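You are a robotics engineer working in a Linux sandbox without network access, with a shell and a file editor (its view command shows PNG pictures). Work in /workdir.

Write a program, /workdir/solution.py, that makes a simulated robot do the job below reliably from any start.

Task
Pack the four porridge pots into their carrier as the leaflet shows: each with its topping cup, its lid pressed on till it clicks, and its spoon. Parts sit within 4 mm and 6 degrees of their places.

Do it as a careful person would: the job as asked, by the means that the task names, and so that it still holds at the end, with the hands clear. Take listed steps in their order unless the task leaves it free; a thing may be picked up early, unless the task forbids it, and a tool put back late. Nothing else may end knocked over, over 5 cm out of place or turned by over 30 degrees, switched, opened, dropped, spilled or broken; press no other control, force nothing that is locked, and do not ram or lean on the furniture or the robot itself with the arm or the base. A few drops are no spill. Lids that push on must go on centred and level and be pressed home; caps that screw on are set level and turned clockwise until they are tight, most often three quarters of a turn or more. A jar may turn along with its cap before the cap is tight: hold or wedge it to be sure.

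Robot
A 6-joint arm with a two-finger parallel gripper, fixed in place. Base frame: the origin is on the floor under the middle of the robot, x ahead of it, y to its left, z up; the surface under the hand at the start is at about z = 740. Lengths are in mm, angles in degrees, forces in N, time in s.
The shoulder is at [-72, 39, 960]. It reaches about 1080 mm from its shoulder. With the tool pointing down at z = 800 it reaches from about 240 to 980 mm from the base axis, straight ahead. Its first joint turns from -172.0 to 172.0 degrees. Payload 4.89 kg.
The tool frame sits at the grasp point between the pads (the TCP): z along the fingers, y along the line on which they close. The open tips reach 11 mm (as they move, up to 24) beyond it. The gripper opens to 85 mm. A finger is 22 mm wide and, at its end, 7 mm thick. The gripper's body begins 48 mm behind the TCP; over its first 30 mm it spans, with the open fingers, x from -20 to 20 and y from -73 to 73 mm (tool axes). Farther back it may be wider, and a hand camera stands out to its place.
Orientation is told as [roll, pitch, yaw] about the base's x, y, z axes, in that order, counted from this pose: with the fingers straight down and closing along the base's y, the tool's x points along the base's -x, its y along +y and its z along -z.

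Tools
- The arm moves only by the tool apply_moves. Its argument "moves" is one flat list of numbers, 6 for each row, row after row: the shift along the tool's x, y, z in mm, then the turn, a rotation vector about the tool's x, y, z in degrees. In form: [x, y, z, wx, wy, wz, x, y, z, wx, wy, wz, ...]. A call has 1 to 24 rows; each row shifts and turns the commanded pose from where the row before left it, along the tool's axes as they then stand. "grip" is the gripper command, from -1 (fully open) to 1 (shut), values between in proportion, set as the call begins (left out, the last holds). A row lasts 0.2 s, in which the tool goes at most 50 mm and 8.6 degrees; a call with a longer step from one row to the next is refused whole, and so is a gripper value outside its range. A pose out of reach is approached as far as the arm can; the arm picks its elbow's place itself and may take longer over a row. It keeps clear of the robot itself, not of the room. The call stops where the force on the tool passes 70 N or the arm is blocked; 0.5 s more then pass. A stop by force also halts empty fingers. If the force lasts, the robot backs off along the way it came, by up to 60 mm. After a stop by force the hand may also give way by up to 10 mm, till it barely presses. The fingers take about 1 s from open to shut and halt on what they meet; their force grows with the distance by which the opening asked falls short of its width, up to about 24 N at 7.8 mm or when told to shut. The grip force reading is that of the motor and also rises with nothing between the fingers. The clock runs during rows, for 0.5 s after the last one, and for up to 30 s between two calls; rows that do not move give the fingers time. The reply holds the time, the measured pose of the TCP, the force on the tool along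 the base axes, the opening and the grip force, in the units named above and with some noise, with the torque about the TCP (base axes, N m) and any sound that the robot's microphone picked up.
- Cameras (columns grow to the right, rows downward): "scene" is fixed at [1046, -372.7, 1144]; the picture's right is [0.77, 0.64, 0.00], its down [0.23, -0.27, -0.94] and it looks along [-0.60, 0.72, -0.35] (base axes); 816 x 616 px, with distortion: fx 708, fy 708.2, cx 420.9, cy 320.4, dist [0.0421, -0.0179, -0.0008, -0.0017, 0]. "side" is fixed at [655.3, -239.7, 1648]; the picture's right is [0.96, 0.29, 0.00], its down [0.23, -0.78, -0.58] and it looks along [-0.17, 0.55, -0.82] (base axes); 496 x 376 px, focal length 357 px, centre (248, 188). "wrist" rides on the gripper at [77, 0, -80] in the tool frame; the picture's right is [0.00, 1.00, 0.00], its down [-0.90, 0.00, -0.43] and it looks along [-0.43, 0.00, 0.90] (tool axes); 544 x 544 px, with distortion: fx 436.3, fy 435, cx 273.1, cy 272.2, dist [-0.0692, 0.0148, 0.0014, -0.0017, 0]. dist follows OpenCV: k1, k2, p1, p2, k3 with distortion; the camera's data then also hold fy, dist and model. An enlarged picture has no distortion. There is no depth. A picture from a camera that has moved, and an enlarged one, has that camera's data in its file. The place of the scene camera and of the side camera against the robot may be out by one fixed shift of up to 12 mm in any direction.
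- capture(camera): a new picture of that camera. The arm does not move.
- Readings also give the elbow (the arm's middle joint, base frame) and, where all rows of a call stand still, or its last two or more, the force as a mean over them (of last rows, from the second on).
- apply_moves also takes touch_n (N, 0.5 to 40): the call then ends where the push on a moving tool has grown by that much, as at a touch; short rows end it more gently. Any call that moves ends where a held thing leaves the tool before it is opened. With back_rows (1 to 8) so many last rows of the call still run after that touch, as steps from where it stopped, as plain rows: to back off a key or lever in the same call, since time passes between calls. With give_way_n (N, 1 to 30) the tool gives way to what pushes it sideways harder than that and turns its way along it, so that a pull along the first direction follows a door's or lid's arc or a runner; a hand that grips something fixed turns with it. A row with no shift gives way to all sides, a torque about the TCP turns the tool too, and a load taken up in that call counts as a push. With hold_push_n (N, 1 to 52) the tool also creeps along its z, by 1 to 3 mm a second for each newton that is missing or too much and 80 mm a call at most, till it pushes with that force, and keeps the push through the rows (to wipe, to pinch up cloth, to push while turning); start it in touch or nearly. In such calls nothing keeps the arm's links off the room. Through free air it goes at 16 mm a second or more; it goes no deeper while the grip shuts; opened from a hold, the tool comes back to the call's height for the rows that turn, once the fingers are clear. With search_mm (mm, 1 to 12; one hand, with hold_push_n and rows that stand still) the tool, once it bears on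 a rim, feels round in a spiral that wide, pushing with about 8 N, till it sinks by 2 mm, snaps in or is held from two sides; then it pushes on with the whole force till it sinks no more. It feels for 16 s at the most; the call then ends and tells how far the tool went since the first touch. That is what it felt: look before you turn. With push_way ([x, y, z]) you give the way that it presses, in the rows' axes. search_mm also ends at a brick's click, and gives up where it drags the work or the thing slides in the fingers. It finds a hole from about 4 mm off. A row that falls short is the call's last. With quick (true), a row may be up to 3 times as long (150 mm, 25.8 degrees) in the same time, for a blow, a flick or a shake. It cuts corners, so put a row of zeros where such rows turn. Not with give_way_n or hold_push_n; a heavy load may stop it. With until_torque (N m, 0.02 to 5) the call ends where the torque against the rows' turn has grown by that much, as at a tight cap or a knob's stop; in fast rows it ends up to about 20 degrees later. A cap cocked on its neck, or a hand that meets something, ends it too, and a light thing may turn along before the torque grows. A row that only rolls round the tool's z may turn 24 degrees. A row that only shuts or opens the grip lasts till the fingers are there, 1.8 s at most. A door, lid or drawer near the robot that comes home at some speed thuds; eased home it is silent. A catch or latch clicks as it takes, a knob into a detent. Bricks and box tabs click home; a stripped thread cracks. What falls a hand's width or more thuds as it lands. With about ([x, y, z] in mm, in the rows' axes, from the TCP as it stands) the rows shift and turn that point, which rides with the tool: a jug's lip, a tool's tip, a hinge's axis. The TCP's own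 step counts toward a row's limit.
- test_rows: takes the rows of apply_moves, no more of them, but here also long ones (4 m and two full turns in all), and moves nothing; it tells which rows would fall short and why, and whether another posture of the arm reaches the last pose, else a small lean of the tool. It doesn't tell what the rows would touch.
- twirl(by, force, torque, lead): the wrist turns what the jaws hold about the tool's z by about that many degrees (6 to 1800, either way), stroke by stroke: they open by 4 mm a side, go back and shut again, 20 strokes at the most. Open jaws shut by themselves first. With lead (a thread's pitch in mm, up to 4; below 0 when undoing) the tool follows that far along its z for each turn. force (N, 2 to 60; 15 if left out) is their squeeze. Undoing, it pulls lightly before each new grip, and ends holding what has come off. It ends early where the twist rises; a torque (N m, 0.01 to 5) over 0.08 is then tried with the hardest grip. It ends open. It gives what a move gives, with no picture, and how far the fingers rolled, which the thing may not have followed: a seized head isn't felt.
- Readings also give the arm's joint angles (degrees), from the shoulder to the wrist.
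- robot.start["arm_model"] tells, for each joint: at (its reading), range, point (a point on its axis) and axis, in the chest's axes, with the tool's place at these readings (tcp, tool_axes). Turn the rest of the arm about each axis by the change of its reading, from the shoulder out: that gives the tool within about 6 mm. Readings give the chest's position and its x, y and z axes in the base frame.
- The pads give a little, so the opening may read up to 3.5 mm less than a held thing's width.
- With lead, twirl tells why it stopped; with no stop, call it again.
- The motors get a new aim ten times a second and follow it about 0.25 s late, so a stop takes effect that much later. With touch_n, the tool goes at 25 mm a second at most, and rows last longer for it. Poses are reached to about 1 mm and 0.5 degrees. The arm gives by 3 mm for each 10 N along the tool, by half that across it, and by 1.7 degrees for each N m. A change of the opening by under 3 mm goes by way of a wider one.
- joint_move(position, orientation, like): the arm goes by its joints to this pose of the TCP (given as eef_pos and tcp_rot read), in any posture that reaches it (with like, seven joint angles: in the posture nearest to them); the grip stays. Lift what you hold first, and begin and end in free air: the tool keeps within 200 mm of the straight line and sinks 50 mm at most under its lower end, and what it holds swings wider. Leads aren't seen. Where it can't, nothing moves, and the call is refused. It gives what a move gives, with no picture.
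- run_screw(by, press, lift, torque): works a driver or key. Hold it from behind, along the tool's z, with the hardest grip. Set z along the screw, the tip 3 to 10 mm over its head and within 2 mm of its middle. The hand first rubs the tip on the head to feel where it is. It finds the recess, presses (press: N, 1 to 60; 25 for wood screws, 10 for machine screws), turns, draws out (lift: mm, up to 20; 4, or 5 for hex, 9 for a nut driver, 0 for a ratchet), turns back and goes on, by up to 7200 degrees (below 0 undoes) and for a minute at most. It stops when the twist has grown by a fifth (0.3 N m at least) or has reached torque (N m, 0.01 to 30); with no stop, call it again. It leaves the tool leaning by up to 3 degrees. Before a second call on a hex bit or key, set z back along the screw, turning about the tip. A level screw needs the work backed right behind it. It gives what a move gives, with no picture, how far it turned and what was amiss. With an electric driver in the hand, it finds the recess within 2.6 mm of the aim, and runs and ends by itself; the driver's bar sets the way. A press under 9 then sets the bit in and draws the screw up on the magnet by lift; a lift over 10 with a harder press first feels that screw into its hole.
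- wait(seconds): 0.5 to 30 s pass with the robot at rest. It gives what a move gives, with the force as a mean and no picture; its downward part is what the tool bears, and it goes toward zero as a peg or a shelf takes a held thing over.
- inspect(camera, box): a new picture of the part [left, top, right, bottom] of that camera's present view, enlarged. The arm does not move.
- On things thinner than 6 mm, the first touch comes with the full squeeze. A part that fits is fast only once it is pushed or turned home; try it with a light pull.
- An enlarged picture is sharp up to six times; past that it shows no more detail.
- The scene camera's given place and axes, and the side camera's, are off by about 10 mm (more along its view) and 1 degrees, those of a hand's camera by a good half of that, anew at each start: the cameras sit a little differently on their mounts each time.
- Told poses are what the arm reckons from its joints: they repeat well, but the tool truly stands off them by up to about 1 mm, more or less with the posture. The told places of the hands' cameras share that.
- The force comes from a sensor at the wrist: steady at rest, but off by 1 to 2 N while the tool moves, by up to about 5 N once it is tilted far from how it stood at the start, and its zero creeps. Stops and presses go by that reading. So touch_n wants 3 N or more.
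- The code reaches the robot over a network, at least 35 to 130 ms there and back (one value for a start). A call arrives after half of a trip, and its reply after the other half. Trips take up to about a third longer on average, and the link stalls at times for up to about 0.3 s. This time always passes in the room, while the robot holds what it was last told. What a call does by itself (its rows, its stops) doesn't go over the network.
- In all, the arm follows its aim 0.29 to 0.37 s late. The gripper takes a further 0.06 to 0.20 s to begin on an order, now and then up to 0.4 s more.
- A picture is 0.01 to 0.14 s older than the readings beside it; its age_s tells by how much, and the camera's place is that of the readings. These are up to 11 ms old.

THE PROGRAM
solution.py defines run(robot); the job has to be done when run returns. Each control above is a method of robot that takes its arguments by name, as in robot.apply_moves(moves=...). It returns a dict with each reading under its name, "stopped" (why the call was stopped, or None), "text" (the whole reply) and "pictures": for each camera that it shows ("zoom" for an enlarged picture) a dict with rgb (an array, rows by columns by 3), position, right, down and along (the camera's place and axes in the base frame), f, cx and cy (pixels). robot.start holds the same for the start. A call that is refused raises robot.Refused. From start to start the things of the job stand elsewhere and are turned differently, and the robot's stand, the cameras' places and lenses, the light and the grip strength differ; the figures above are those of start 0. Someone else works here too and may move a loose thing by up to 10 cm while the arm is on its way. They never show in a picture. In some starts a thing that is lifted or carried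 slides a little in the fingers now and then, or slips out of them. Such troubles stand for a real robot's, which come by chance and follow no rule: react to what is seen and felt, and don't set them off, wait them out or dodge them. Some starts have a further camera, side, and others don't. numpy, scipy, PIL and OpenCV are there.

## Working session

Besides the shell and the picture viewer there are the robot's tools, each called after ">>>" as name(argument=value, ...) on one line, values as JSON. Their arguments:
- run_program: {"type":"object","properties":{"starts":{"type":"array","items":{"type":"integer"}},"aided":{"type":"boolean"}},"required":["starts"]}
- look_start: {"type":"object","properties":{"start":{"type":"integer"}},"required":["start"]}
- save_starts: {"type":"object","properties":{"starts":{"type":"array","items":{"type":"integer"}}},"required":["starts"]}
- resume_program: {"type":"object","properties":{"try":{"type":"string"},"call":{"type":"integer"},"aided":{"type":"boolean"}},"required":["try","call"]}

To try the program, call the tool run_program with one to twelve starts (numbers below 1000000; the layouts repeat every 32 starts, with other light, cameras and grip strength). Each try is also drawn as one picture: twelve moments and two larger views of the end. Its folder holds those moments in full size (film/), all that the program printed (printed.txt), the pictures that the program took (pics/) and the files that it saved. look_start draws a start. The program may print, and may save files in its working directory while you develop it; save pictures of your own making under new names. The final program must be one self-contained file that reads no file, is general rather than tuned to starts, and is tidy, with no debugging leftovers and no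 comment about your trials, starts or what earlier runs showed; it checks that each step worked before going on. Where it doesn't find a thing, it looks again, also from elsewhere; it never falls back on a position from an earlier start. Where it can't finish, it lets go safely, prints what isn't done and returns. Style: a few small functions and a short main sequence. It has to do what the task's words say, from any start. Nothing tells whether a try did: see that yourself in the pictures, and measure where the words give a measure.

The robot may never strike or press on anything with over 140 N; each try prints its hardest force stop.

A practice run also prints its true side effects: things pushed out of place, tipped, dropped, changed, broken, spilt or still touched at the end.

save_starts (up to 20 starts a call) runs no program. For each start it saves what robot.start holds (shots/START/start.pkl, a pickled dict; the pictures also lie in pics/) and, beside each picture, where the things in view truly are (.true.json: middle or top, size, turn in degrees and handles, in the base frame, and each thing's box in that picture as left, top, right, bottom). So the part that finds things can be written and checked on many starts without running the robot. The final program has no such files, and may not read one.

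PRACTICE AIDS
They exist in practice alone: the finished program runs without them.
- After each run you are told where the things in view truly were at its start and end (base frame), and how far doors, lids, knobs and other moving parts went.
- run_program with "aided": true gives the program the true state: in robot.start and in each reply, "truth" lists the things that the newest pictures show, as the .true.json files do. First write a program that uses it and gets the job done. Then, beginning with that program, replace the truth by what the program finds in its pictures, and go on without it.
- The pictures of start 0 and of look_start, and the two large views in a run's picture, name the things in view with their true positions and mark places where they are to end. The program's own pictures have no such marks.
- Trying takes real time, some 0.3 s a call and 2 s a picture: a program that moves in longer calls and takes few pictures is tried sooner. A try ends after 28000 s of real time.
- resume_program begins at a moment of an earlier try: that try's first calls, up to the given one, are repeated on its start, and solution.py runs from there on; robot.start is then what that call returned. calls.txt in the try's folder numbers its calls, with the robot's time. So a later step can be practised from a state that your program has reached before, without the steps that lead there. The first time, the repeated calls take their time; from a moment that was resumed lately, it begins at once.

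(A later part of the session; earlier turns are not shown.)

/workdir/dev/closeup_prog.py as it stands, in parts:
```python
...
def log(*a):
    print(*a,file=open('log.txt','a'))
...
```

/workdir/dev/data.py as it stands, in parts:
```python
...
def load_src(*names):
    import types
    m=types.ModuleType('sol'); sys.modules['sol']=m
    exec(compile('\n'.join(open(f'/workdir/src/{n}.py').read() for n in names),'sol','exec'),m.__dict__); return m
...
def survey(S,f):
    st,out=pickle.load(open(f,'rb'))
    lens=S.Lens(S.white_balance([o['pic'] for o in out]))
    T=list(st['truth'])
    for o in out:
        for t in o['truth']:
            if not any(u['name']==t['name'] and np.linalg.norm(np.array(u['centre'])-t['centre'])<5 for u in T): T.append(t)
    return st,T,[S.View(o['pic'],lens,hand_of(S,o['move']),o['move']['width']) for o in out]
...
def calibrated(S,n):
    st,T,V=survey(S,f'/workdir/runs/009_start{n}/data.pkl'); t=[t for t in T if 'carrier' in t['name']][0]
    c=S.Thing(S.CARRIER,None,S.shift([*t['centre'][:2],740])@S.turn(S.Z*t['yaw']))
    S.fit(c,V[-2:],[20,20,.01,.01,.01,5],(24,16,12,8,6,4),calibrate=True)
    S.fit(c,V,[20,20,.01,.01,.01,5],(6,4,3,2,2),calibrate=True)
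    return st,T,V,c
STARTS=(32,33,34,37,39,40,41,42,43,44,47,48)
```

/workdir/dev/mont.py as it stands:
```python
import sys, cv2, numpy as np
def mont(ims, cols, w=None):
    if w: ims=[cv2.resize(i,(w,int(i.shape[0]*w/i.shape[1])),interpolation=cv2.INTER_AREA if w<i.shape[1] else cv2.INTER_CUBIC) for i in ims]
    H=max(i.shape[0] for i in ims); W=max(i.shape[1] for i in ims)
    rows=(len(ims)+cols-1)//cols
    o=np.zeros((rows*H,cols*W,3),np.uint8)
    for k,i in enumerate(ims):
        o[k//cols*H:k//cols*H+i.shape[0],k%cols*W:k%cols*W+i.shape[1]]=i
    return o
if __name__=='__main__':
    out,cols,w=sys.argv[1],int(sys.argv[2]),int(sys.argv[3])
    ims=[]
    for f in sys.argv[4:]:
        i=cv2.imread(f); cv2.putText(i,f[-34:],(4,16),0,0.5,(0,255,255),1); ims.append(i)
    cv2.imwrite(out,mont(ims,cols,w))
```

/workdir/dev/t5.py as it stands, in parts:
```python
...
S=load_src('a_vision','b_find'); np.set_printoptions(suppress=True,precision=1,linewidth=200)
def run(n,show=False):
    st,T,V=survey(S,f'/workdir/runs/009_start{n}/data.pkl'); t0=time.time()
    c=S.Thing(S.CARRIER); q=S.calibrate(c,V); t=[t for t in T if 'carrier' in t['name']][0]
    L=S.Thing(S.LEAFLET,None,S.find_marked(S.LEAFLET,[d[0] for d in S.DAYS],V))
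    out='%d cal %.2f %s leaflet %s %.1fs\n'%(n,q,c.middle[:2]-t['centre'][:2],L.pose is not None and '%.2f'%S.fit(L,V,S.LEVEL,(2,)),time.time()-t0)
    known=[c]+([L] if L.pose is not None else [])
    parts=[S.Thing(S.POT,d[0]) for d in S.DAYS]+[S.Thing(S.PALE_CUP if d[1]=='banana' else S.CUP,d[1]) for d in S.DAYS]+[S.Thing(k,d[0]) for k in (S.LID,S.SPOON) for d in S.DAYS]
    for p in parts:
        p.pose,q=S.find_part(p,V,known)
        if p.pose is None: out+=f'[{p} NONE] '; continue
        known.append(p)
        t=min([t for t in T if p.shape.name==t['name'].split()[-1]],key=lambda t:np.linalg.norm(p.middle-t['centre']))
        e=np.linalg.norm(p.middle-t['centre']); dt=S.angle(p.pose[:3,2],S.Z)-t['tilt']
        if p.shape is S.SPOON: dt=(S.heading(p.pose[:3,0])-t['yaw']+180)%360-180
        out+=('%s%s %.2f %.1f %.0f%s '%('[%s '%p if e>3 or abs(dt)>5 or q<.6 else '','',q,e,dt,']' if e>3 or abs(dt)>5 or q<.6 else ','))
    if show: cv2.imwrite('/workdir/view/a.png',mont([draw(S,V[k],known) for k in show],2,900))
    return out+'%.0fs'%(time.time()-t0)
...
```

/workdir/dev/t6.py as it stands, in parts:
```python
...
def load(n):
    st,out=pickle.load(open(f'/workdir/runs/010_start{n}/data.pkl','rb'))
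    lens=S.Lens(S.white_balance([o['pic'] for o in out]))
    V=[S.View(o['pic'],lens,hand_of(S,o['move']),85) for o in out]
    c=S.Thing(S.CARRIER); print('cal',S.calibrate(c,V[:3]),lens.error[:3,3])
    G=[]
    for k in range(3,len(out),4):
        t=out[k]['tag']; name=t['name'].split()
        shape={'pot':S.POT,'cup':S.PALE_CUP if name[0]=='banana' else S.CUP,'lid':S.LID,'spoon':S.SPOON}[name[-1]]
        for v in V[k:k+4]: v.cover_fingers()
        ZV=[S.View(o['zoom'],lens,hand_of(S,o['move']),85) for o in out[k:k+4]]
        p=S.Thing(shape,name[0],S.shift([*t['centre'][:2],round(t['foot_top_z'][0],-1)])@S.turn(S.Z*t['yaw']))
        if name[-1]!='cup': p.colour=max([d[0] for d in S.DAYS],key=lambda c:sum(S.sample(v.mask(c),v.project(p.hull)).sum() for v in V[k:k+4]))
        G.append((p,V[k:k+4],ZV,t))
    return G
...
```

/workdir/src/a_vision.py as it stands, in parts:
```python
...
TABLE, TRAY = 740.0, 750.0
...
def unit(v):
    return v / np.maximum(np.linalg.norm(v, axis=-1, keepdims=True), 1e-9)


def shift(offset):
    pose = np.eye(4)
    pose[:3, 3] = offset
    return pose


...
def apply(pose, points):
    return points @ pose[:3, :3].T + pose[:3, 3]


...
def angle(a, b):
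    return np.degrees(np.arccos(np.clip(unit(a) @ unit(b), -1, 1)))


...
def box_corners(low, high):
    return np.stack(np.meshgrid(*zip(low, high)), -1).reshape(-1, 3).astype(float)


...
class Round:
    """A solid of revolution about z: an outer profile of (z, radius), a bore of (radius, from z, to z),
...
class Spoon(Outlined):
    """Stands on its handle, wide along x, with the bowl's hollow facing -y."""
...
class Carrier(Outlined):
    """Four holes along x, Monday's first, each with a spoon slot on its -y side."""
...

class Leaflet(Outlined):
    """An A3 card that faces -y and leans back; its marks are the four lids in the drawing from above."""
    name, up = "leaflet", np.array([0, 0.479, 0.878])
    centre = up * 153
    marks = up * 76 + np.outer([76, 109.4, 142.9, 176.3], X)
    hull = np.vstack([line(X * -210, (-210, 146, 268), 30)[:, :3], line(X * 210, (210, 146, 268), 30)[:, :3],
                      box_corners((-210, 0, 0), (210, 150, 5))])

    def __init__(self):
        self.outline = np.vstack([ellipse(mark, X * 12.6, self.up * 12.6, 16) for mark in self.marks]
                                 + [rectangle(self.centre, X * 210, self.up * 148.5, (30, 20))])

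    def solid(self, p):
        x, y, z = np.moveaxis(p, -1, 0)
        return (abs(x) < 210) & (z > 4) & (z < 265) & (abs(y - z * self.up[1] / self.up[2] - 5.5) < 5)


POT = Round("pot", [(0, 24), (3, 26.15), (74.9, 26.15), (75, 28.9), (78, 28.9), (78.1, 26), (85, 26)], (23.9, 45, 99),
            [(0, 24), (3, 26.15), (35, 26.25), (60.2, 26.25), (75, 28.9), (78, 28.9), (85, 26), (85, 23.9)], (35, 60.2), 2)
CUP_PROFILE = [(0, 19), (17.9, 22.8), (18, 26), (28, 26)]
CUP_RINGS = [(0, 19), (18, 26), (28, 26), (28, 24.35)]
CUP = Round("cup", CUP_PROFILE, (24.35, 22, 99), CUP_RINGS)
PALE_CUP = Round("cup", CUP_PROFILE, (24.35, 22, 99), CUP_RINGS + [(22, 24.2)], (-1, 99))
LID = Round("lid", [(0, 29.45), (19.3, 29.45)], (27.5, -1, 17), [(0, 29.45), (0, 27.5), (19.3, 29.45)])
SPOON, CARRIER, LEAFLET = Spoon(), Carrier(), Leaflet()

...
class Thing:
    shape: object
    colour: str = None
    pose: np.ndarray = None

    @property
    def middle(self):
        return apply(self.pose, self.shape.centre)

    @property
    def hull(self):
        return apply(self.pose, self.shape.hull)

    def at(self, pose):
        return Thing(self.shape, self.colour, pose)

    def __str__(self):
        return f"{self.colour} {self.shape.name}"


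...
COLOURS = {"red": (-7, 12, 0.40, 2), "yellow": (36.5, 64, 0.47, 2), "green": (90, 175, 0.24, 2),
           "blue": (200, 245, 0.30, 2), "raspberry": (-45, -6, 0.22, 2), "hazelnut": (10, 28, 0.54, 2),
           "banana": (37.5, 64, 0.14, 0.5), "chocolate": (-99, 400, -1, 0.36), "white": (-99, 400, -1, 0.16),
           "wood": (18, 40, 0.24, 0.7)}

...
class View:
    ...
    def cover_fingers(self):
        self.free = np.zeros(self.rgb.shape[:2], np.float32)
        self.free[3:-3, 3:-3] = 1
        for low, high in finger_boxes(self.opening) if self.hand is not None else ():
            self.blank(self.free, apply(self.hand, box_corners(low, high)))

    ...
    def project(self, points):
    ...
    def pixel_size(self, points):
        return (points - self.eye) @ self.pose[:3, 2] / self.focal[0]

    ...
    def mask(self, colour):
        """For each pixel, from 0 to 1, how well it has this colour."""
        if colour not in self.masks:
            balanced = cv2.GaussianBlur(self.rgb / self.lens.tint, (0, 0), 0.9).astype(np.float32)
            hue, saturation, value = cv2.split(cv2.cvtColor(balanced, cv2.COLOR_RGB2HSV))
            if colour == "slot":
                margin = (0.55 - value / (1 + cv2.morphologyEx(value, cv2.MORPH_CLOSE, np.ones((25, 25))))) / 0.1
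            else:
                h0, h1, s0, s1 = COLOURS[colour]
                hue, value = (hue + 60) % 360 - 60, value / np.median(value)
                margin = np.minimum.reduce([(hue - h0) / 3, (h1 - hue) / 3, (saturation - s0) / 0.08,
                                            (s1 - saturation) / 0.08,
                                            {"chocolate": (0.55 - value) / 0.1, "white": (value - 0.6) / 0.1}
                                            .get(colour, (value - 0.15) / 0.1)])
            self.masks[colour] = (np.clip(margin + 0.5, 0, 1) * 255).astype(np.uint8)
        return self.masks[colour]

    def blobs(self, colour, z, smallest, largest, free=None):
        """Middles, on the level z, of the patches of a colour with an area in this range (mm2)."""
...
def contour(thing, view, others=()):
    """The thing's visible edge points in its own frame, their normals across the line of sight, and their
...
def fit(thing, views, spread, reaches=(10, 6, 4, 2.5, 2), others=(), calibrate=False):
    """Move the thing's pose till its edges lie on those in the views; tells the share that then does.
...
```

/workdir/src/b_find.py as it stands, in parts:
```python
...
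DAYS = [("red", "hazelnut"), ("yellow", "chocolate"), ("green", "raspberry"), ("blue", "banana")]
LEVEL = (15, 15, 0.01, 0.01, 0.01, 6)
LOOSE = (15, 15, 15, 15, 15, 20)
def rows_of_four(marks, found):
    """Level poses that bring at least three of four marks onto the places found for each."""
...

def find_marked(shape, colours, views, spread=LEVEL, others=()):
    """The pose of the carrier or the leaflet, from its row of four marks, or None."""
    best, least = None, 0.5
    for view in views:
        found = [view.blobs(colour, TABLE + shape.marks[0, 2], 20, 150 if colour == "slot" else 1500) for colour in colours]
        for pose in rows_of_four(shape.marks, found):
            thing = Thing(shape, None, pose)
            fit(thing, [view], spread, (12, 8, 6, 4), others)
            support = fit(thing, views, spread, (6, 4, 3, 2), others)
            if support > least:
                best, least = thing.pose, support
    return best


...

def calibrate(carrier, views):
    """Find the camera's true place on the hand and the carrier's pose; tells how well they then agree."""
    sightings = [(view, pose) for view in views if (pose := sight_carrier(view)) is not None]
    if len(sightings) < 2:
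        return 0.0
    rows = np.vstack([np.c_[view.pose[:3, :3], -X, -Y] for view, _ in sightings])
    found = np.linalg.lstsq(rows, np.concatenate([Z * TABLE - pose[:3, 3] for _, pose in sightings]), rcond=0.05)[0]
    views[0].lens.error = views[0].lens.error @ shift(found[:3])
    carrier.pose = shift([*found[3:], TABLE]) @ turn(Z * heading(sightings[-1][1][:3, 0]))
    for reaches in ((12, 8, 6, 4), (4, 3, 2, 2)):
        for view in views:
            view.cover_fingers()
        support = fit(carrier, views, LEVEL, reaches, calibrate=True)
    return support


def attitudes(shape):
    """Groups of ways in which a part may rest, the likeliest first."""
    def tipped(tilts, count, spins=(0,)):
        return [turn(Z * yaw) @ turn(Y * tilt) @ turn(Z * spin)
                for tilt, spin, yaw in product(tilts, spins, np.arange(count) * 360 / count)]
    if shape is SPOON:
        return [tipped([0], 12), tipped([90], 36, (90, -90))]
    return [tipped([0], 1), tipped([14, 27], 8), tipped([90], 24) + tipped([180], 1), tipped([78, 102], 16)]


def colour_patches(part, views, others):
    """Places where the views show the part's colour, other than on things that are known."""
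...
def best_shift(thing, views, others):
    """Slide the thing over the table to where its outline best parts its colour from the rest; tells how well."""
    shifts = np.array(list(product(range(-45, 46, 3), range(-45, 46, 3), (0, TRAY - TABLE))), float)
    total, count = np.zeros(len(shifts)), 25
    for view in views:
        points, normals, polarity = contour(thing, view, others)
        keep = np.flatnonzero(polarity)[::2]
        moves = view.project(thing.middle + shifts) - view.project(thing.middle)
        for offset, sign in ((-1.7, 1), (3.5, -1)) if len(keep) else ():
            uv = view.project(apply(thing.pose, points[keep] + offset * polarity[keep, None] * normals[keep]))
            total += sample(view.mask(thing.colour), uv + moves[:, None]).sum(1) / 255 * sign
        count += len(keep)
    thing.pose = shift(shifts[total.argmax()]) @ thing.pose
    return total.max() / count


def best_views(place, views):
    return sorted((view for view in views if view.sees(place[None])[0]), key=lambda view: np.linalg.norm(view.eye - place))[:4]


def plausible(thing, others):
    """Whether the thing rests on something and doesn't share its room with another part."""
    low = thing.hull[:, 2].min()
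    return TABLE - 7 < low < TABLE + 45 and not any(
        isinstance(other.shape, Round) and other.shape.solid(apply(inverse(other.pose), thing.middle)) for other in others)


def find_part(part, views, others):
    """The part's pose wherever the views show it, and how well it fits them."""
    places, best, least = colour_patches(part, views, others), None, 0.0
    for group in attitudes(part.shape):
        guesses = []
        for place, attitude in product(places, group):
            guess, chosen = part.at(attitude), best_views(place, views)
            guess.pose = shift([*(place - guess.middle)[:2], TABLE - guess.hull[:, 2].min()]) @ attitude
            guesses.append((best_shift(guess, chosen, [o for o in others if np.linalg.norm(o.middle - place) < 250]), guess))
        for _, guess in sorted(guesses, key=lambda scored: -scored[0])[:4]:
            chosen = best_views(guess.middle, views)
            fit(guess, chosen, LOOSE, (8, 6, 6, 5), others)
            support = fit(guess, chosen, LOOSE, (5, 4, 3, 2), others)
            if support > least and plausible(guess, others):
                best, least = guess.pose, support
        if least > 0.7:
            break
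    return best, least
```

```bash
cd /workdir && python3 - <<'E'
s=open('src/b_find.py').read()
a=s.index('def find_marked'); b=s.index('def calibrate')
s=s[:a]+'''def find_marked(shape, colours, views, spread=LEVEL, riders=(), others=(), least=0.62):
    """The pose of the carrier or the leaflet, from its row of four marks, or None.
    riders are things that stand in it, with their poses in its frame."""
    best = None
    for view in views:
        found = [view.blobs(colour, TABLE + shape.marks[0, 2], 20, 150 if colour == "slot" else 1500) for colour in colours]
        for pose in rows_of_four(shape.marks, found):
            thing, hiding = Thing(shape, None, pose), [*others, *(rider.at(pose @ rider.pose) for rider in riders)]
            fit(thing, [view], spread, (12, 8, 6, 4), hiding)
            support = fit(thing, views, spread, (6, 4, 3, 2), hiding)
            if support > least:
                best, least = thing.pose, support
    return best


def sight_carrier(view):
    """The carrier's pose in one view of a camera whose place is still in doubt."""
    return find_marked(CARRIER, ["slot"] * 4, [view], (15, 15, 20, 1, 1, 6), least=0.68)


'''+s[b:]
s=s.replace('''    return [tipped([0], 1), tipped([14, 27], 8), tipped([90], 24) + tipped([180], 1), tipped([78, 102], 16)]''','''    return [tipped([0], 1), tipped([14, 27], 8), tipped([90], 24), tipped([78, 102], 16)]''')
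a=s.index('def find_part')
s=s[:a]+'''def settle(part, eye):
    """Slide the part along the line of sight, where its place is least sure, till it rests on the table or a tray."""
    low, sight = part.hull[:, 2].min(), unit(part.middle - eye)
    gap = min((TABLE - low, TRAY - low), key=abs)
    if abs(gap) < 4.5 and sight[2] < -0.5:
        part.pose = shift(sight * gap / sight[2]) @ part.pose


def find_part(part, views, others):
    """The part's pose wherever the views show it, or None."""
    places, best, least = colour_patches(part, views, others), None, 0.4
    for group in attitudes(part.shape):
        guesses = []
        for place, attitude in product(places, group):
            guess, near = part.at(attitude), [other for other in others if np.linalg.norm(other.middle - place) < 250]
            guess.pose = shift([*(place - guess.middle)[:2], TABLE - guess.hull[:, 2].min()]) @ attitude
            guesses.append((best_shift(guess, best_views(place, views)[:3], near), guess))
        for _, guess in sorted(guesses, key=lambda scored: -scored[0])[:4]:
            chosen = best_views(guess.middle, views)
            fit(guess, chosen, LOOSE, (8, 6, 6, 5), others)
            support = fit(guess, chosen, LOOSE, (5, 4, 3, 2), others)
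            if support > least and plausible(guess, others):
                best, least = guess.pose, support
        if least > (0.5 if part.shape is SPOON else 0.62):
            break
        least += 0.03 * (best is not None)
    return best
'''
open('src/b_find.py','w').write(s)
s=open('dev/t5.py').read()
s=s.replace("p.pose,q=S.find_part(p,V,known)","p.pose=S.find_part(p,V,known)").replace("        known.append(p)\n","        q=S.fit(p.at(p.pose),S.best_views(p.middle,V),S.LOOSE,(2,),known); known.append(p)\n        if str(p)=='blue lid': continue\n")
a=s.index("        out+=('%s%s"); b=s.index("    if show")
s=s[:a]+"        if e>3 or abs(dt)>5 or q<.52: out+='[%s %.2f %.1f %.0f] '%(p,q,e,dt)\n"+s[b:]
s=s.replace("%.1fs\\n'","%.1fs '")
open('dev/t5.py','w').write(s)
E
cd dev; OMP_NUM_THREADS=1 python3 t5.py; python3 - <<'E'
import pickle,numpy as np
A=[pickle.load(open(f'/workdir/shots/{s}/start.pkl','rb')) for s in range(32)]
c=np.array([a['chest position'] for a in A]); print(c.min(0),c.max(0)); print(A[0]['arm_model'])
E
```

```text
32 cal 0.94 [ 0.9 -0.8] leaflet 0.80 1.9s [chocolate cup 0.42 0.9 3] [banana cup 0.75 3.1 5] [yellow spoon 0.49 1.5 -1] [blue spoon 0.28 13.2 -2] 17s
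33 cal 0.95 [ 0.8 -0.5] leaflet 0.73 2.2s [banana cup 0.72 1.8 5] 10s
34 cal 0.92 [-0.1 -0.6] leaflet 0.79 2.6s [chocolate cup 0.52 2.3 2] [banana cup 0.63 2.0 7] 25s
37 cal 0.94 [-0.6 -0.8] leaflet 0.74 2.7s [yellow spoon 0.70 15.7 0] [blue spoon 0.69 14.9 -5] 24s
39 cal 0.96 [-0.4  0.4] leaflet 0.80 2.6s [chocolate cup 0.45 2.8 21] 24s
40 cal 0.93 [0.8 0.6] leaflet 0.79 2.7s [chocolate cup 0.49 1.0 1] [banana cup 0.67 2.7 7] 25s
41 cal 0.90 [-1.4  1.1] leaflet 0.80 2.4s [chocolate cup 0.43 1.8 5] [banana cup 0.63 1.7 5] [yellow spoon 0.46 12.9 -2] 26s
42 cal 0.95 [0.2 0.6] leaflet 0.79 2.7s [chocolate cup 0.36 4.1 5] 18s
43 cal 0.92 [-0.2  0.4] leaflet 0.77 2.6s [chocolate cup 0.52 5.6 88] 23s
44 cal 0.95 [ 0.  -0.3] leaflet 0.72 2.5s [blue spoon 0.47 4.7 -1] 8s
47 cal 0.93 [0.2 1.1] leaflet 0.78 2.6s [chocolate cup 0.53 3.5 10] [banana cup 0.69 2.5 7] 23s
48 cal 0.93 [-0.   1.5] leaflet 0.73 1.8s [hazelnut cup 0.50 1.5 2] [chocolate cup 0.49 2.5 1] [raspberry cup 0.59 5.0 59] 30s
[-3.000e-01 -2.000e-01  9.597e+02] [3.000e-01 2.000e-01 9.602e+02]
{'at': [73.52, 11.97, 0.0, 88.35, 100.35, 89.98, 73.56], 'range': [[-170.0, 170.0], [-95.0, 112.0], [0.0, 0.0], [2.0, 164.0], [-66.0, 273.0], [-170.0, 170.0], [-175.0, 175.0]], 'point': [[60.0, 0.0, 0.0], [-72.3, 39.1, 0.0], [-72.3, 39.1, 0.0], [78.3, 86.5, 415.8], [187.7, 456.3, 345.6], [65.9, 492.3, 345.6], [94.2, 588.3, 245.6]], 'axis': [[0.0, 0.0, 1.0], [-0.9589, 0.2836, 0.0], [0.0, 0.0, 0.0], [-0.9589, 0.2836, 0.0], [0.9589, -0.2836, 0.0], [-0.2836, -0.9589, -0.0006], [-0.0001, 0.0007, -1.0]], 'slides': [False, False, False, False, False, False, False], 'tcp': [94.2, 588.4, 103.6], 'tool_axes': [[-1.0, 0.0007, 0.0001], [0.0007, 1.0, 0.0007], [-0.0001, 0.0007, -1.0]]}
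```

```bash
cd /workdir/dev && cat > t9.py <<'E'
from data import *
S=load_src('a_vision','b_find'); np.set_printoptions(suppress=True,precision=1,linewidth=200)
def crop(v,p,things,h=50,w=240,mask=None):
    k=w/2/(h/v.pixel_size(p.middle)); c=v.project(p.middle); M=np.array([[k,0,w/2-k*c[0]],[0,k,w/2-k*c[1]]])
    im=cv2.warpAffine(v.rgb[...,::-1].copy() if mask is None else cv2.cvtColor(v.mask(mask),cv2.COLOR_GRAY2BGR),M,(w,w),flags=cv2.INTER_CUBIC)
    P,N,pol=S.contour(p,v,things)
    for (u,x),q in zip(v.project(S.apply(p.pose,P)),pol): cv2.circle(im,(int((w/2+k*(u-c[0]))*16),int((w/2+k*(x-c[1]))*16)),12,(255,0,255) if q else (255,255,0),-1,cv2.LINE_AA,4)
    return im
if __name__=='__main__':
  ims=[]
  for n,shape,col in eval(sys.argv[1]):
    st,T,V=survey(S,f'/workdir/runs/009_start{n}/data.pkl'); c=S.Thing(S.CARRIER); S.calibrate(c,V)
    known=[c,S.Thing(S.LEAFLET,None,S.find_marked(S.LEAFLET,[d[0] for d in S.DAYS],V))]
    if shape=='SPOON':
        for k in(S.POT,S.LID): p=S.Thing(k,col); p.pose=S.find_part(p,V,known); known.append(p)
    p=S.Thing(getattr(S,shape),col); p.pose=S.find_part(p,V,known); t=min(T,key=lambda t:np.linalg.norm(p.middle-t['centre']))
    print(n,p,p.middle,S.angle(p.pose[:3,2],S.Z),t['centre'],t['tilt'],t['foot_top_z'])
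    B=(S.best_views(p.middle,V)*2)[:3]
    ims+=[crop(v,p,known,65 if shape=='SPOON' else 45) for v in B]+[crop(B[0],p,known,45,mask=col)]
  cv2.imwrite('/workdir/view/a.png',mont(ims,8))
E
python3 t9.py "[(37,'SPOON','yellow'),(32,'SPOON','blue'),(39,'CUP','chocolate'),(43,'CUP','chocolate'),(42,'CUP','chocolate'),(48,'CUP','raspberry'),(34,'PALE_CUP','banana'),(40,'PALE_CUP','banana')]"
```

```text
37 yellow spoon [139.9 675.5 819.5] 2.9225814053476413 [142.0, 677.0, 804.0] 0 [750.0, 859.0]
32 blue spoon [678.8  68.9 792.7] 2.2186738355487052 [672.0, 68.0, 804.0] 0 [750.0, 859.0]
39 chocolate cup [568.6 323.4 753.7] 21.282838801270536 [571.0, 322.0, 754.0] 0 [740.0, 768.0]
43 chocolate cup [612.   32.9 762.4] 106.40187744537609 [616.0, 35.0, 759.0] 18 [737.0, 782.0]
42 chocolate cup [465.3 128.8 750.6] 5.215384169009464 [464.0, 127.0, 754.0] 0 [740.0, 768.0]
48 raspberry cup [310.7 548.4 763.5] 79.27310247782847 [308.0, 546.0, 760.0] 20 [734.0, 785.0]
34 banana cup [698.7 446.7 765.8] 6.691884445764265 [698.0, 446.0, 764.0] 0 [750.0, 778.0]
40 banana cup [613.2 449.9 766.1] 7.069349471777743 [612.0, 451.0, 764.0] 0 [750.0, 778.0]
```

View /workdir/view/a.png

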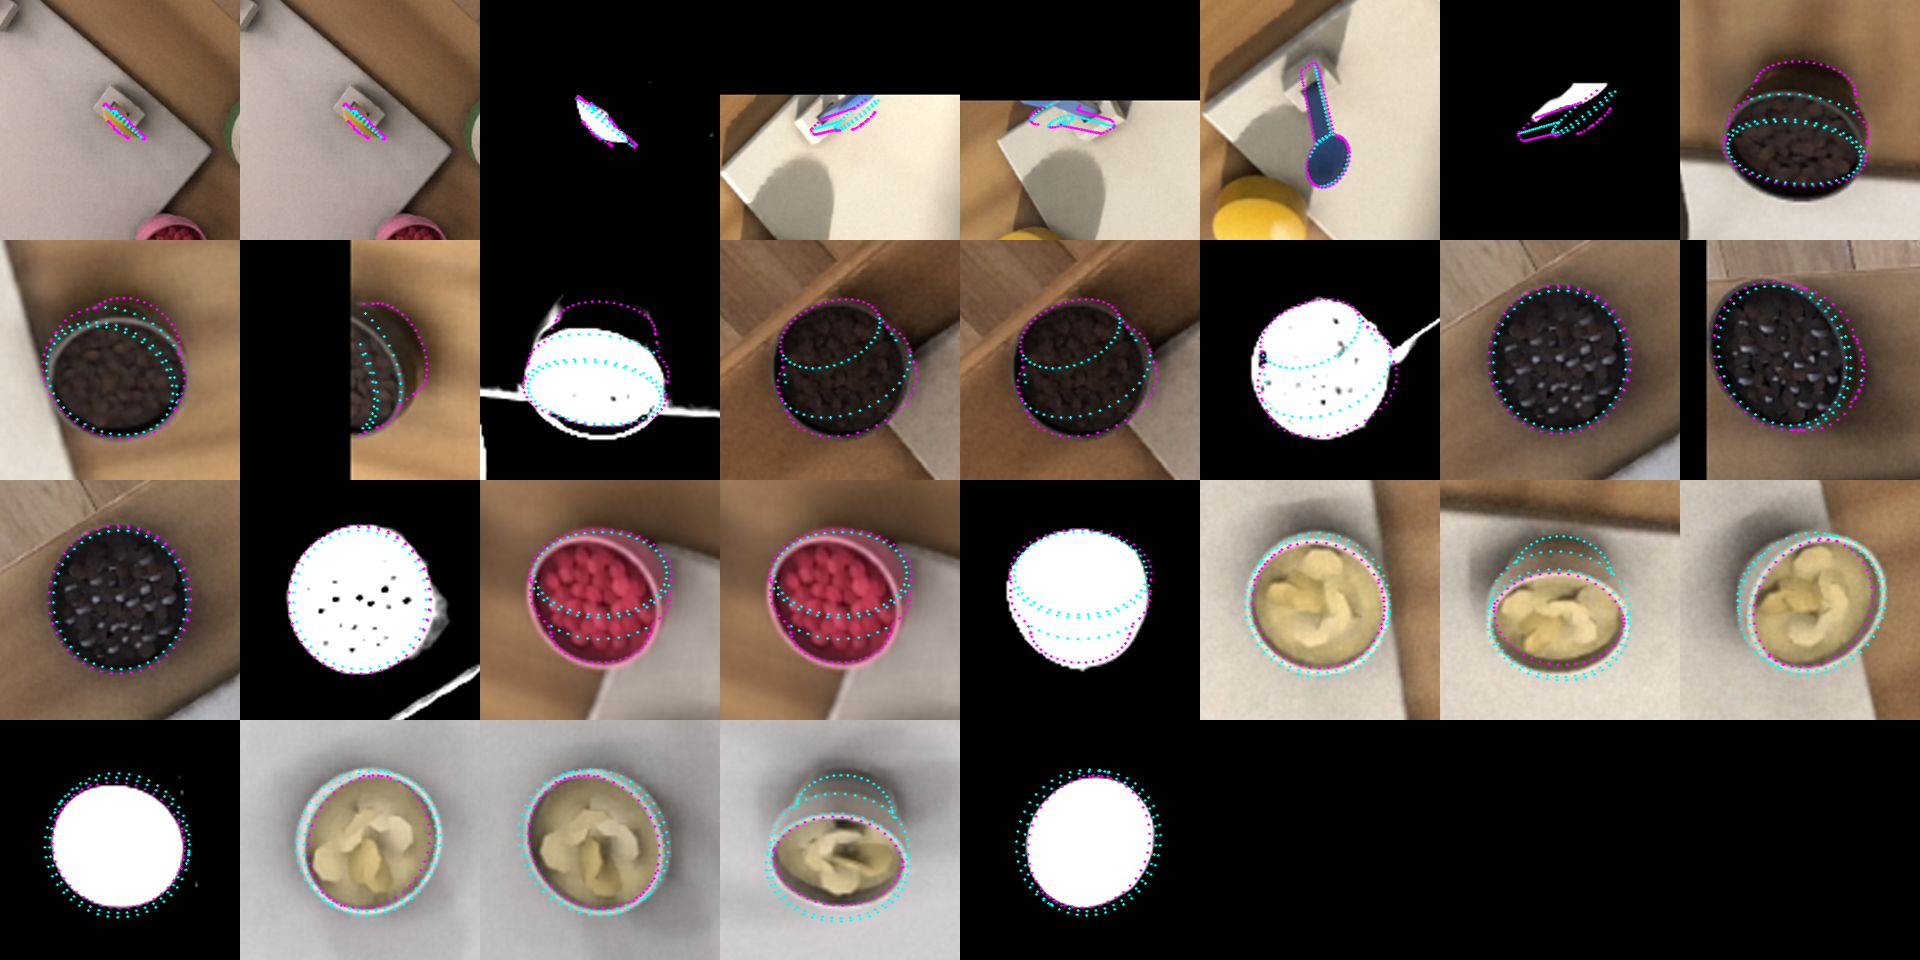

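```bash
cd /workdir && python3 - <<'E'
s=open('src/a_vision.py').read()
s=s.replace('PALE_CUP = Round("cup", CUP_PROFILE, (24.35, 22, 99), CUP_RINGS + [(22, 24.2)], (-1, 99))','WHITE_CUP = Round("cup", CUP_PROFILE, (24.35, 28, 99), CUP_RINGS, (-1, 99))')
a=s.index('            if colour == "slot":'); b=s.index('            self.masks[colour] =')
s=s[:a]+'''            hue, light = (hue + 60) % 360 - 60, value / np.median(value)
            if colour == "slot":
                margin = (0.55 - value / (1 + cv2.morphologyEx(value, cv2.MORPH_CLOSE, np.ones((25, 25))))) / 0.1
            elif colour == "chocolate":
                margin = np.minimum(np.log(0.45 / (light + 0.01)), (0.62 - saturation) / 0.16)
            else:
                h0, h1, s0, s1 = COLOURS[colour]
                margin = np.minimum.reduce([(hue - h0) / 3, (h1 - hue) / 3, (saturation - s0) / 0.08,
                                            (s1 - saturation) / 0.08, (light - (0.6 if colour == "white" else 0.15)) / 0.1])
'''+s[b:]
s=s.replace('''"banana": (37.5, 64, 0.14, 0.5), "chocolate": (-99, 400, -1, 0.36), "white": (-99, 400, -1, 0.16),
           "wood": (18, 40, 0.24, 0.7)}''','''"banana": (37.5, 64, 0.14, 0.5), "white": (-99, 400, -1, 0.16), "wood": (18, 40, 0.24, 0.7)}''')
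s=s.replace('''class Leaflet(Outlined):''','''class Holder(Outlined):
    """The block in which a spoon stands at first."""
    name, centre = "holder", Z * 10
    hull = box_corners((-13, -9, 0), (13, 9, 20))

    def solid(self, p):
        return (abs(p - self.centre) < (13, 9, 10)).all(-1)


class Leaflet(Outlined):''').replace("SPOON, CARRIER, LEAFLET = Spoon(), Carrier(), Leaflet()","SPOON, CARRIER, HOLDER, LEAFLET = Spoon(), Carrier(), Holder(), Leaflet()")
s=s.replace('''    def at(self, pose):''','''    @property
    def tilt(self):
        return angle(self.pose[:3, 2], Z)

    def at(self, pose):''')
open('src/a_vision.py','w').write(s)
s=open('src/b_find.py').read()
s=s.replace('''    return [tipped([0], 1), tipped([14, 27], 8), tipped([90], 24), tipped([78, 102], 16)]''','''    standing = [tipped([0], 1), tipped([14, 27], 8)]
    return standing + [tipped([90], 24), tipped([78, 102], 16)] if shape is POT else standing


def freedom(part):
    """A spoon can only stand in a holder or a slot; anything else may rest at a slant."""
    return LEVEL if part.shape is SPOON and part.tilt < 20 else LOOSE''')
s=s.replace("LEVEL = (15, 15, 0.01, 0.01, 0.01, 6)","LEVEL = (15, 15, 0.01, 0.01, 0.01, 15)")
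s=s.replace("    shifts = np.array(list(product(range(-45, 46, 3), range(-45, 46, 3), (0, TRAY - TABLE))), float)","    levels = [TRAY - TABLE] if freedom(thing) is LEVEL else [0, TRAY - TABLE]\n    shifts = np.array(list(product(range(-45, 46, 3), range(-45, 46, 3), levels)), float)")
s=s.replace("fit(guess, chosen, LOOSE,","fit(guess, chosen, freedom(guess),")
open('src/b_find.py','w').write(s)
E
sed -i 's/PALE_CUP/WHITE_CUP/g' dev/t5.py dev/t6.py dev/t9.py; cd dev; OMP_NUM_THREADS=1 python3 t5.py; python3 t6.py | grep -E "choc|banana"
```

```text
32 cal 0.94 [ 0.9 -0.8] leaflet 0.80 2.0s [chocolate cup 0.48 0.5 1] 8s
33 cal 0.95 [ 0.8 -0.5] leaflet 0.73 2.2s 9s
34 cal 0.92 [-0.1 -0.6] leaflet 0.79 2.1s [chocolate cup 0.51 2.2 2] 13s
37 cal 0.94 [-0.6 -0.8] leaflet 0.74 2.0s [yellow spoon 0.52 3.3 -4] 14s
39 cal 0.96 [-0.4  0.4] leaflet 0.80 2.1s [chocolate cup 0.51 2.1 2] 12s
40 cal 0.93 [0.8 0.6] leaflet 0.78 2.1s 14s
41 cal 0.90 [-1.4  1.1] leaflet 0.80 1.9s [chocolate cup 0.43 2.2 17] 14s
42 cal 0.95 [0.2 0.6] leaflet 0.79 2.3s [chocolate cup 0.42 194.3 17] 9s
43 cal 0.92 [-0.2  0.4] leaflet 0.77 2.1s [chocolate cup 0.47 171.9 20] 14s
44 cal 0.95 [ 0.  -0.3] leaflet 0.72 1.9s 8s
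47 cal 0.93 [0.2 1.1] leaflet 0.78 1.9s [chocolate cup 0.50 18.1 7] 12s
48 cal 0.93 [-0.   1.5] leaflet 0.73 1.6s [hazelnut cup 0.50 1.5 2] [raspberry cup 0.63 6.5 10] 14s
chocolate cup 0.55 [ 2.13  1.11 -0.55] 749.46 1.8 | 0.57 [ 1.7 -1.7 -2.4] 1.0 | 0.72 [ 1.5  0.6 -0.9] 0.2 | 0.57 [-0.5 -0.1 -0.1] 0.4 | 0.83 [-0.1  0.3 -1.7] 0.9
banana cup 0.74 [1.84 1.83 0.53] 740.53 0.2 | 0.76 [ 0.1  0.3 -0.1] 0.1 | 0.68 [-0.4 -0.7  1.5] 0.1 | 0.61 [-0.1 -0.9 -1.1] 2.1 | 0.79 [-0.3 -0.2  0.6] 0.5
chocolate cup 0.47 [-1.19  1.03 -0.61] 739.39 0.9 | 0.34 [  1.3 -10.3 -11.3] 4.0 | 0.42 [ 4.2 -0.6 -4.9] 1.4 | 0.49 [-0.4  2.5 -3.4] 1.7 | 0.61 [ 0.1  0.  -0.5] 0.1
banana cup 0.81 [-1.49  0.93 -0.19] 739.81 0.1 | 0.75 [-0.4  0.5  0.3] 0.5 | 0.72 [-0.3 -0.3  0.8] 0.2 | 0.71 [ 0.4 -0.5  1.3] 0.3 | 0.78 [-0.  -0.6  1.3] 1.4
```

```bash
cd /workdir/dev && cat > t10.py <<'E'
from t9 import *
import t6
ims=[]
def add(v,p):
    a=crop(v,p,[],42,200); ims.append((255*(a/255.)**.6).astype(np.uint8)); ims.append(crop(v,p,[],42,200,mask='chocolate'))
for n in (32,34,39,41,42,43,47,48):
    st,T,V=survey(S,f'/workdir/runs/009_start{n}/data.pkl'); c=S.Thing(S.CARRIER); S.calibrate(c,V)
    t=[t for t in T if 'choc' in t['name']][0]
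    p=S.Thing(S.CUP,'chocolate',S.shift(np.array(t['centre'])-[0,0,14])); S.fit(p,S.best_views(p.middle,V),(3,3,.5,.01+t['tilt'],.01+t['tilt'],1),(4,3,2))
    for v in (S.best_views(p.middle,V)*2)[:2]: add(v,p)
for n in (36,41):
    for p,V,ZV,t in t6.load(n):
        if p.colour=='chocolate':
            S.fit(p,V,S.LEVEL)
            for v in V[:2]: add(v,p)
cv2.imwrite('/workdir/view/a.png',mont(ims,8))
E
python3 t10.py
```

```text
cal 0.901160737783567 [ 1.01 -2.53 -0.98]
cal 0.89228211733129 [ 1.1  -4.32 10.07]
```

View /workdir/view/a.png

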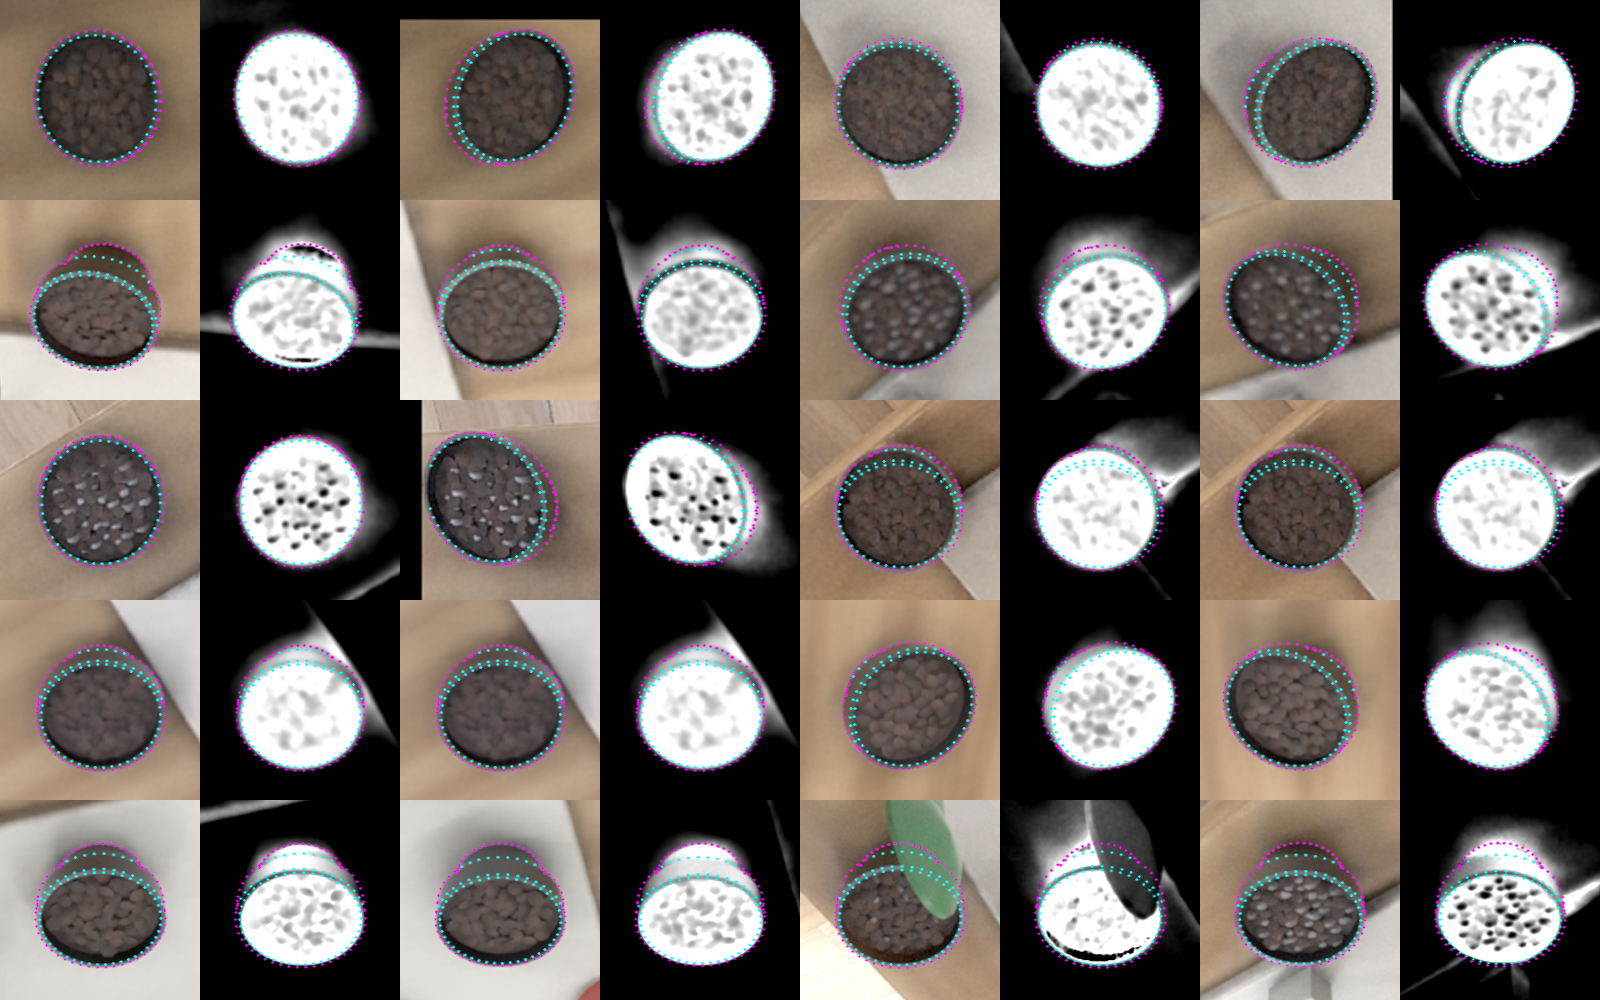

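```bash
cd /workdir && sed -i 's/WHITE_CUP/PLAIN_CUP/g' src/a_vision.py dev/t5.py dev/t6.py dev/t9.py && sed -i "s/if d\[1\]=='banana'/if d[1] in('banana','chocolate')/" dev/t5.py && sed -i "s/if name\[0\]=='banana'/if name[0] in('banana','chocolate')/" dev/t6.py && cd dev && cat > t11.py <<'E'
from data import *
import re
base=open('/workdir/src/a_vision.py').read()
def trial(a):
    import types
    S=types.ModuleType('sol'); sys.modules['sol']=S
    exec(compile(base.replace('np.log(0.45 / (light + 0.01)), (0.62 - saturation) / 0.16',a)+open('/workdir/src/b_find.py').read(),'s','exec'),S.__dict__)
    o=a+'\n'
    for n in STARTS:
        st,T,V,c=calibrated(S,n); [v.cover_fingers() for v in V]
        t=[t for t in T if 'choc' in t['name']][0]
        p=S.Thing(S.PLAIN_CUP,'chocolate'); p.pose=S.find_part(p,V,[c])
        o+=' None' if p.pose is None else ' %.2f/%.0f/%.0f'%(S.fit(p.at(p.pose),S.best_views(p.middle,V),S.LOOSE,(2,)),np.linalg.norm(p.middle-t['centre']),p.tilt-t['tilt'])
    return o
from multiprocessing import Pool
for o in Pool(2).imap(trial,['np.log(0.45 / (light + 0.01)), (0.62 - saturation) / 0.16','np.log(0.38 / (light + 0.01)) / 0.7, (0.62 - saturation) / 0.16','np.log(0.45 / (light + 0.01)) / 0.6, (0.45 - saturation) / 0.16','np.log(0.4 / (light + 0.01)) / 0.4, 9','np.log(0.5 / (light + 0.01)) / 0.4, (0.38 - saturation) / 0.1','np.log(0.36 / (light + 0.01)) / 1.0, 9']): print(o)
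E
OMP_NUM_THREADS=1 python3 t11.py; python3 t6.py | grep -E "choc"
```

```text
np.log(0.45 / (light + 0.01)), (0.62 - saturation) / 0.16
 0.68/0/1 0.67/2/1 0.60/2/2 0.72/2/0 0.71/1/1 0.72/1/1 0.59/2/3 None None 0.67/1/3 0.45/6/5 0.63/2/1
np.log(0.38 / (light + 0.01)) / 0.7, (0.62 - saturation) / 0.16
 0.69/0/1 0.67/2/1 0.60/2/2 0.74/2/0 0.72/1/2 0.74/1/1 0.62/2/3 0.67/1/2 0.59/7/-3 0.71/1/2 0.49/7/4 0.65/2/1
np.log(0.45 / (light + 0.01)) / 0.6, (0.45 - saturation) / 0.16
 0.67/0/1 0.67/1/1 0.59/2/2 0.69/2/0 0.68/1/1 0.70/1/1 0.60/2/2 0.65/2/2 0.56/3/-2 0.67/1/2 None 0.60/2/1
np.log(0.4 / (light + 0.01)) / 0.4, 9
 0.68/0/1 0.68/1/1 0.60/1/2 0.73/2/0 0.72/1/2 0.72/1/1 0.60/2/3 0.66/1/2 0.40/396/-12 0.69/1/2 0.46/6/4 0.63/2/1
np.log(0.5 / (light + 0.01)) / 0.4, (0.38 - saturation) / 0.1
 0.62/1/1 0.65/2/1 0.57/2/2 0.63/1/1 0.62/2/1 0.64/1/1 0.55/2/2 0.61/2/2 0.51/3/1 0.63/1/2 0.43/14/16 0.57/2/1
np.log(0.36 / (light + 0.01)) / 1.0, 9
 0.69/0/1 0.67/2/1 0.60/2/2 0.73/2/0 0.72/1/1 0.73/1/1 0.61/2/3 0.67/1/2 0.61/7/-2 0.69/1/3 0.50/7/4 0.65/2/1
chocolate cup 0.61 [1.99 0.86 0.23] 750.23 0.7 | 0.74 [ 1.2 -1.  -1.7] 0.1 | 0.55 [ 1.7  0.9 -1.8] 0.1 | 0.72 [-0.3  0.2 -0.9] 0.5 | 0.64 [-2.8 -0.9  1.1] 10.7
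chocolate cup 0.66 [-1.01  1.09 -0.57] 739.43 0.3 | 0.47 [ 0.  -0.9 -1.4] 0.7 | 0.72 [ 1.  -0.1 -1.1] 0.2 | 0.67 [ 0.3  0.4 -0.1] 0.3 | 0.58 [-0.9 -1.7  2.5] 5.4
```

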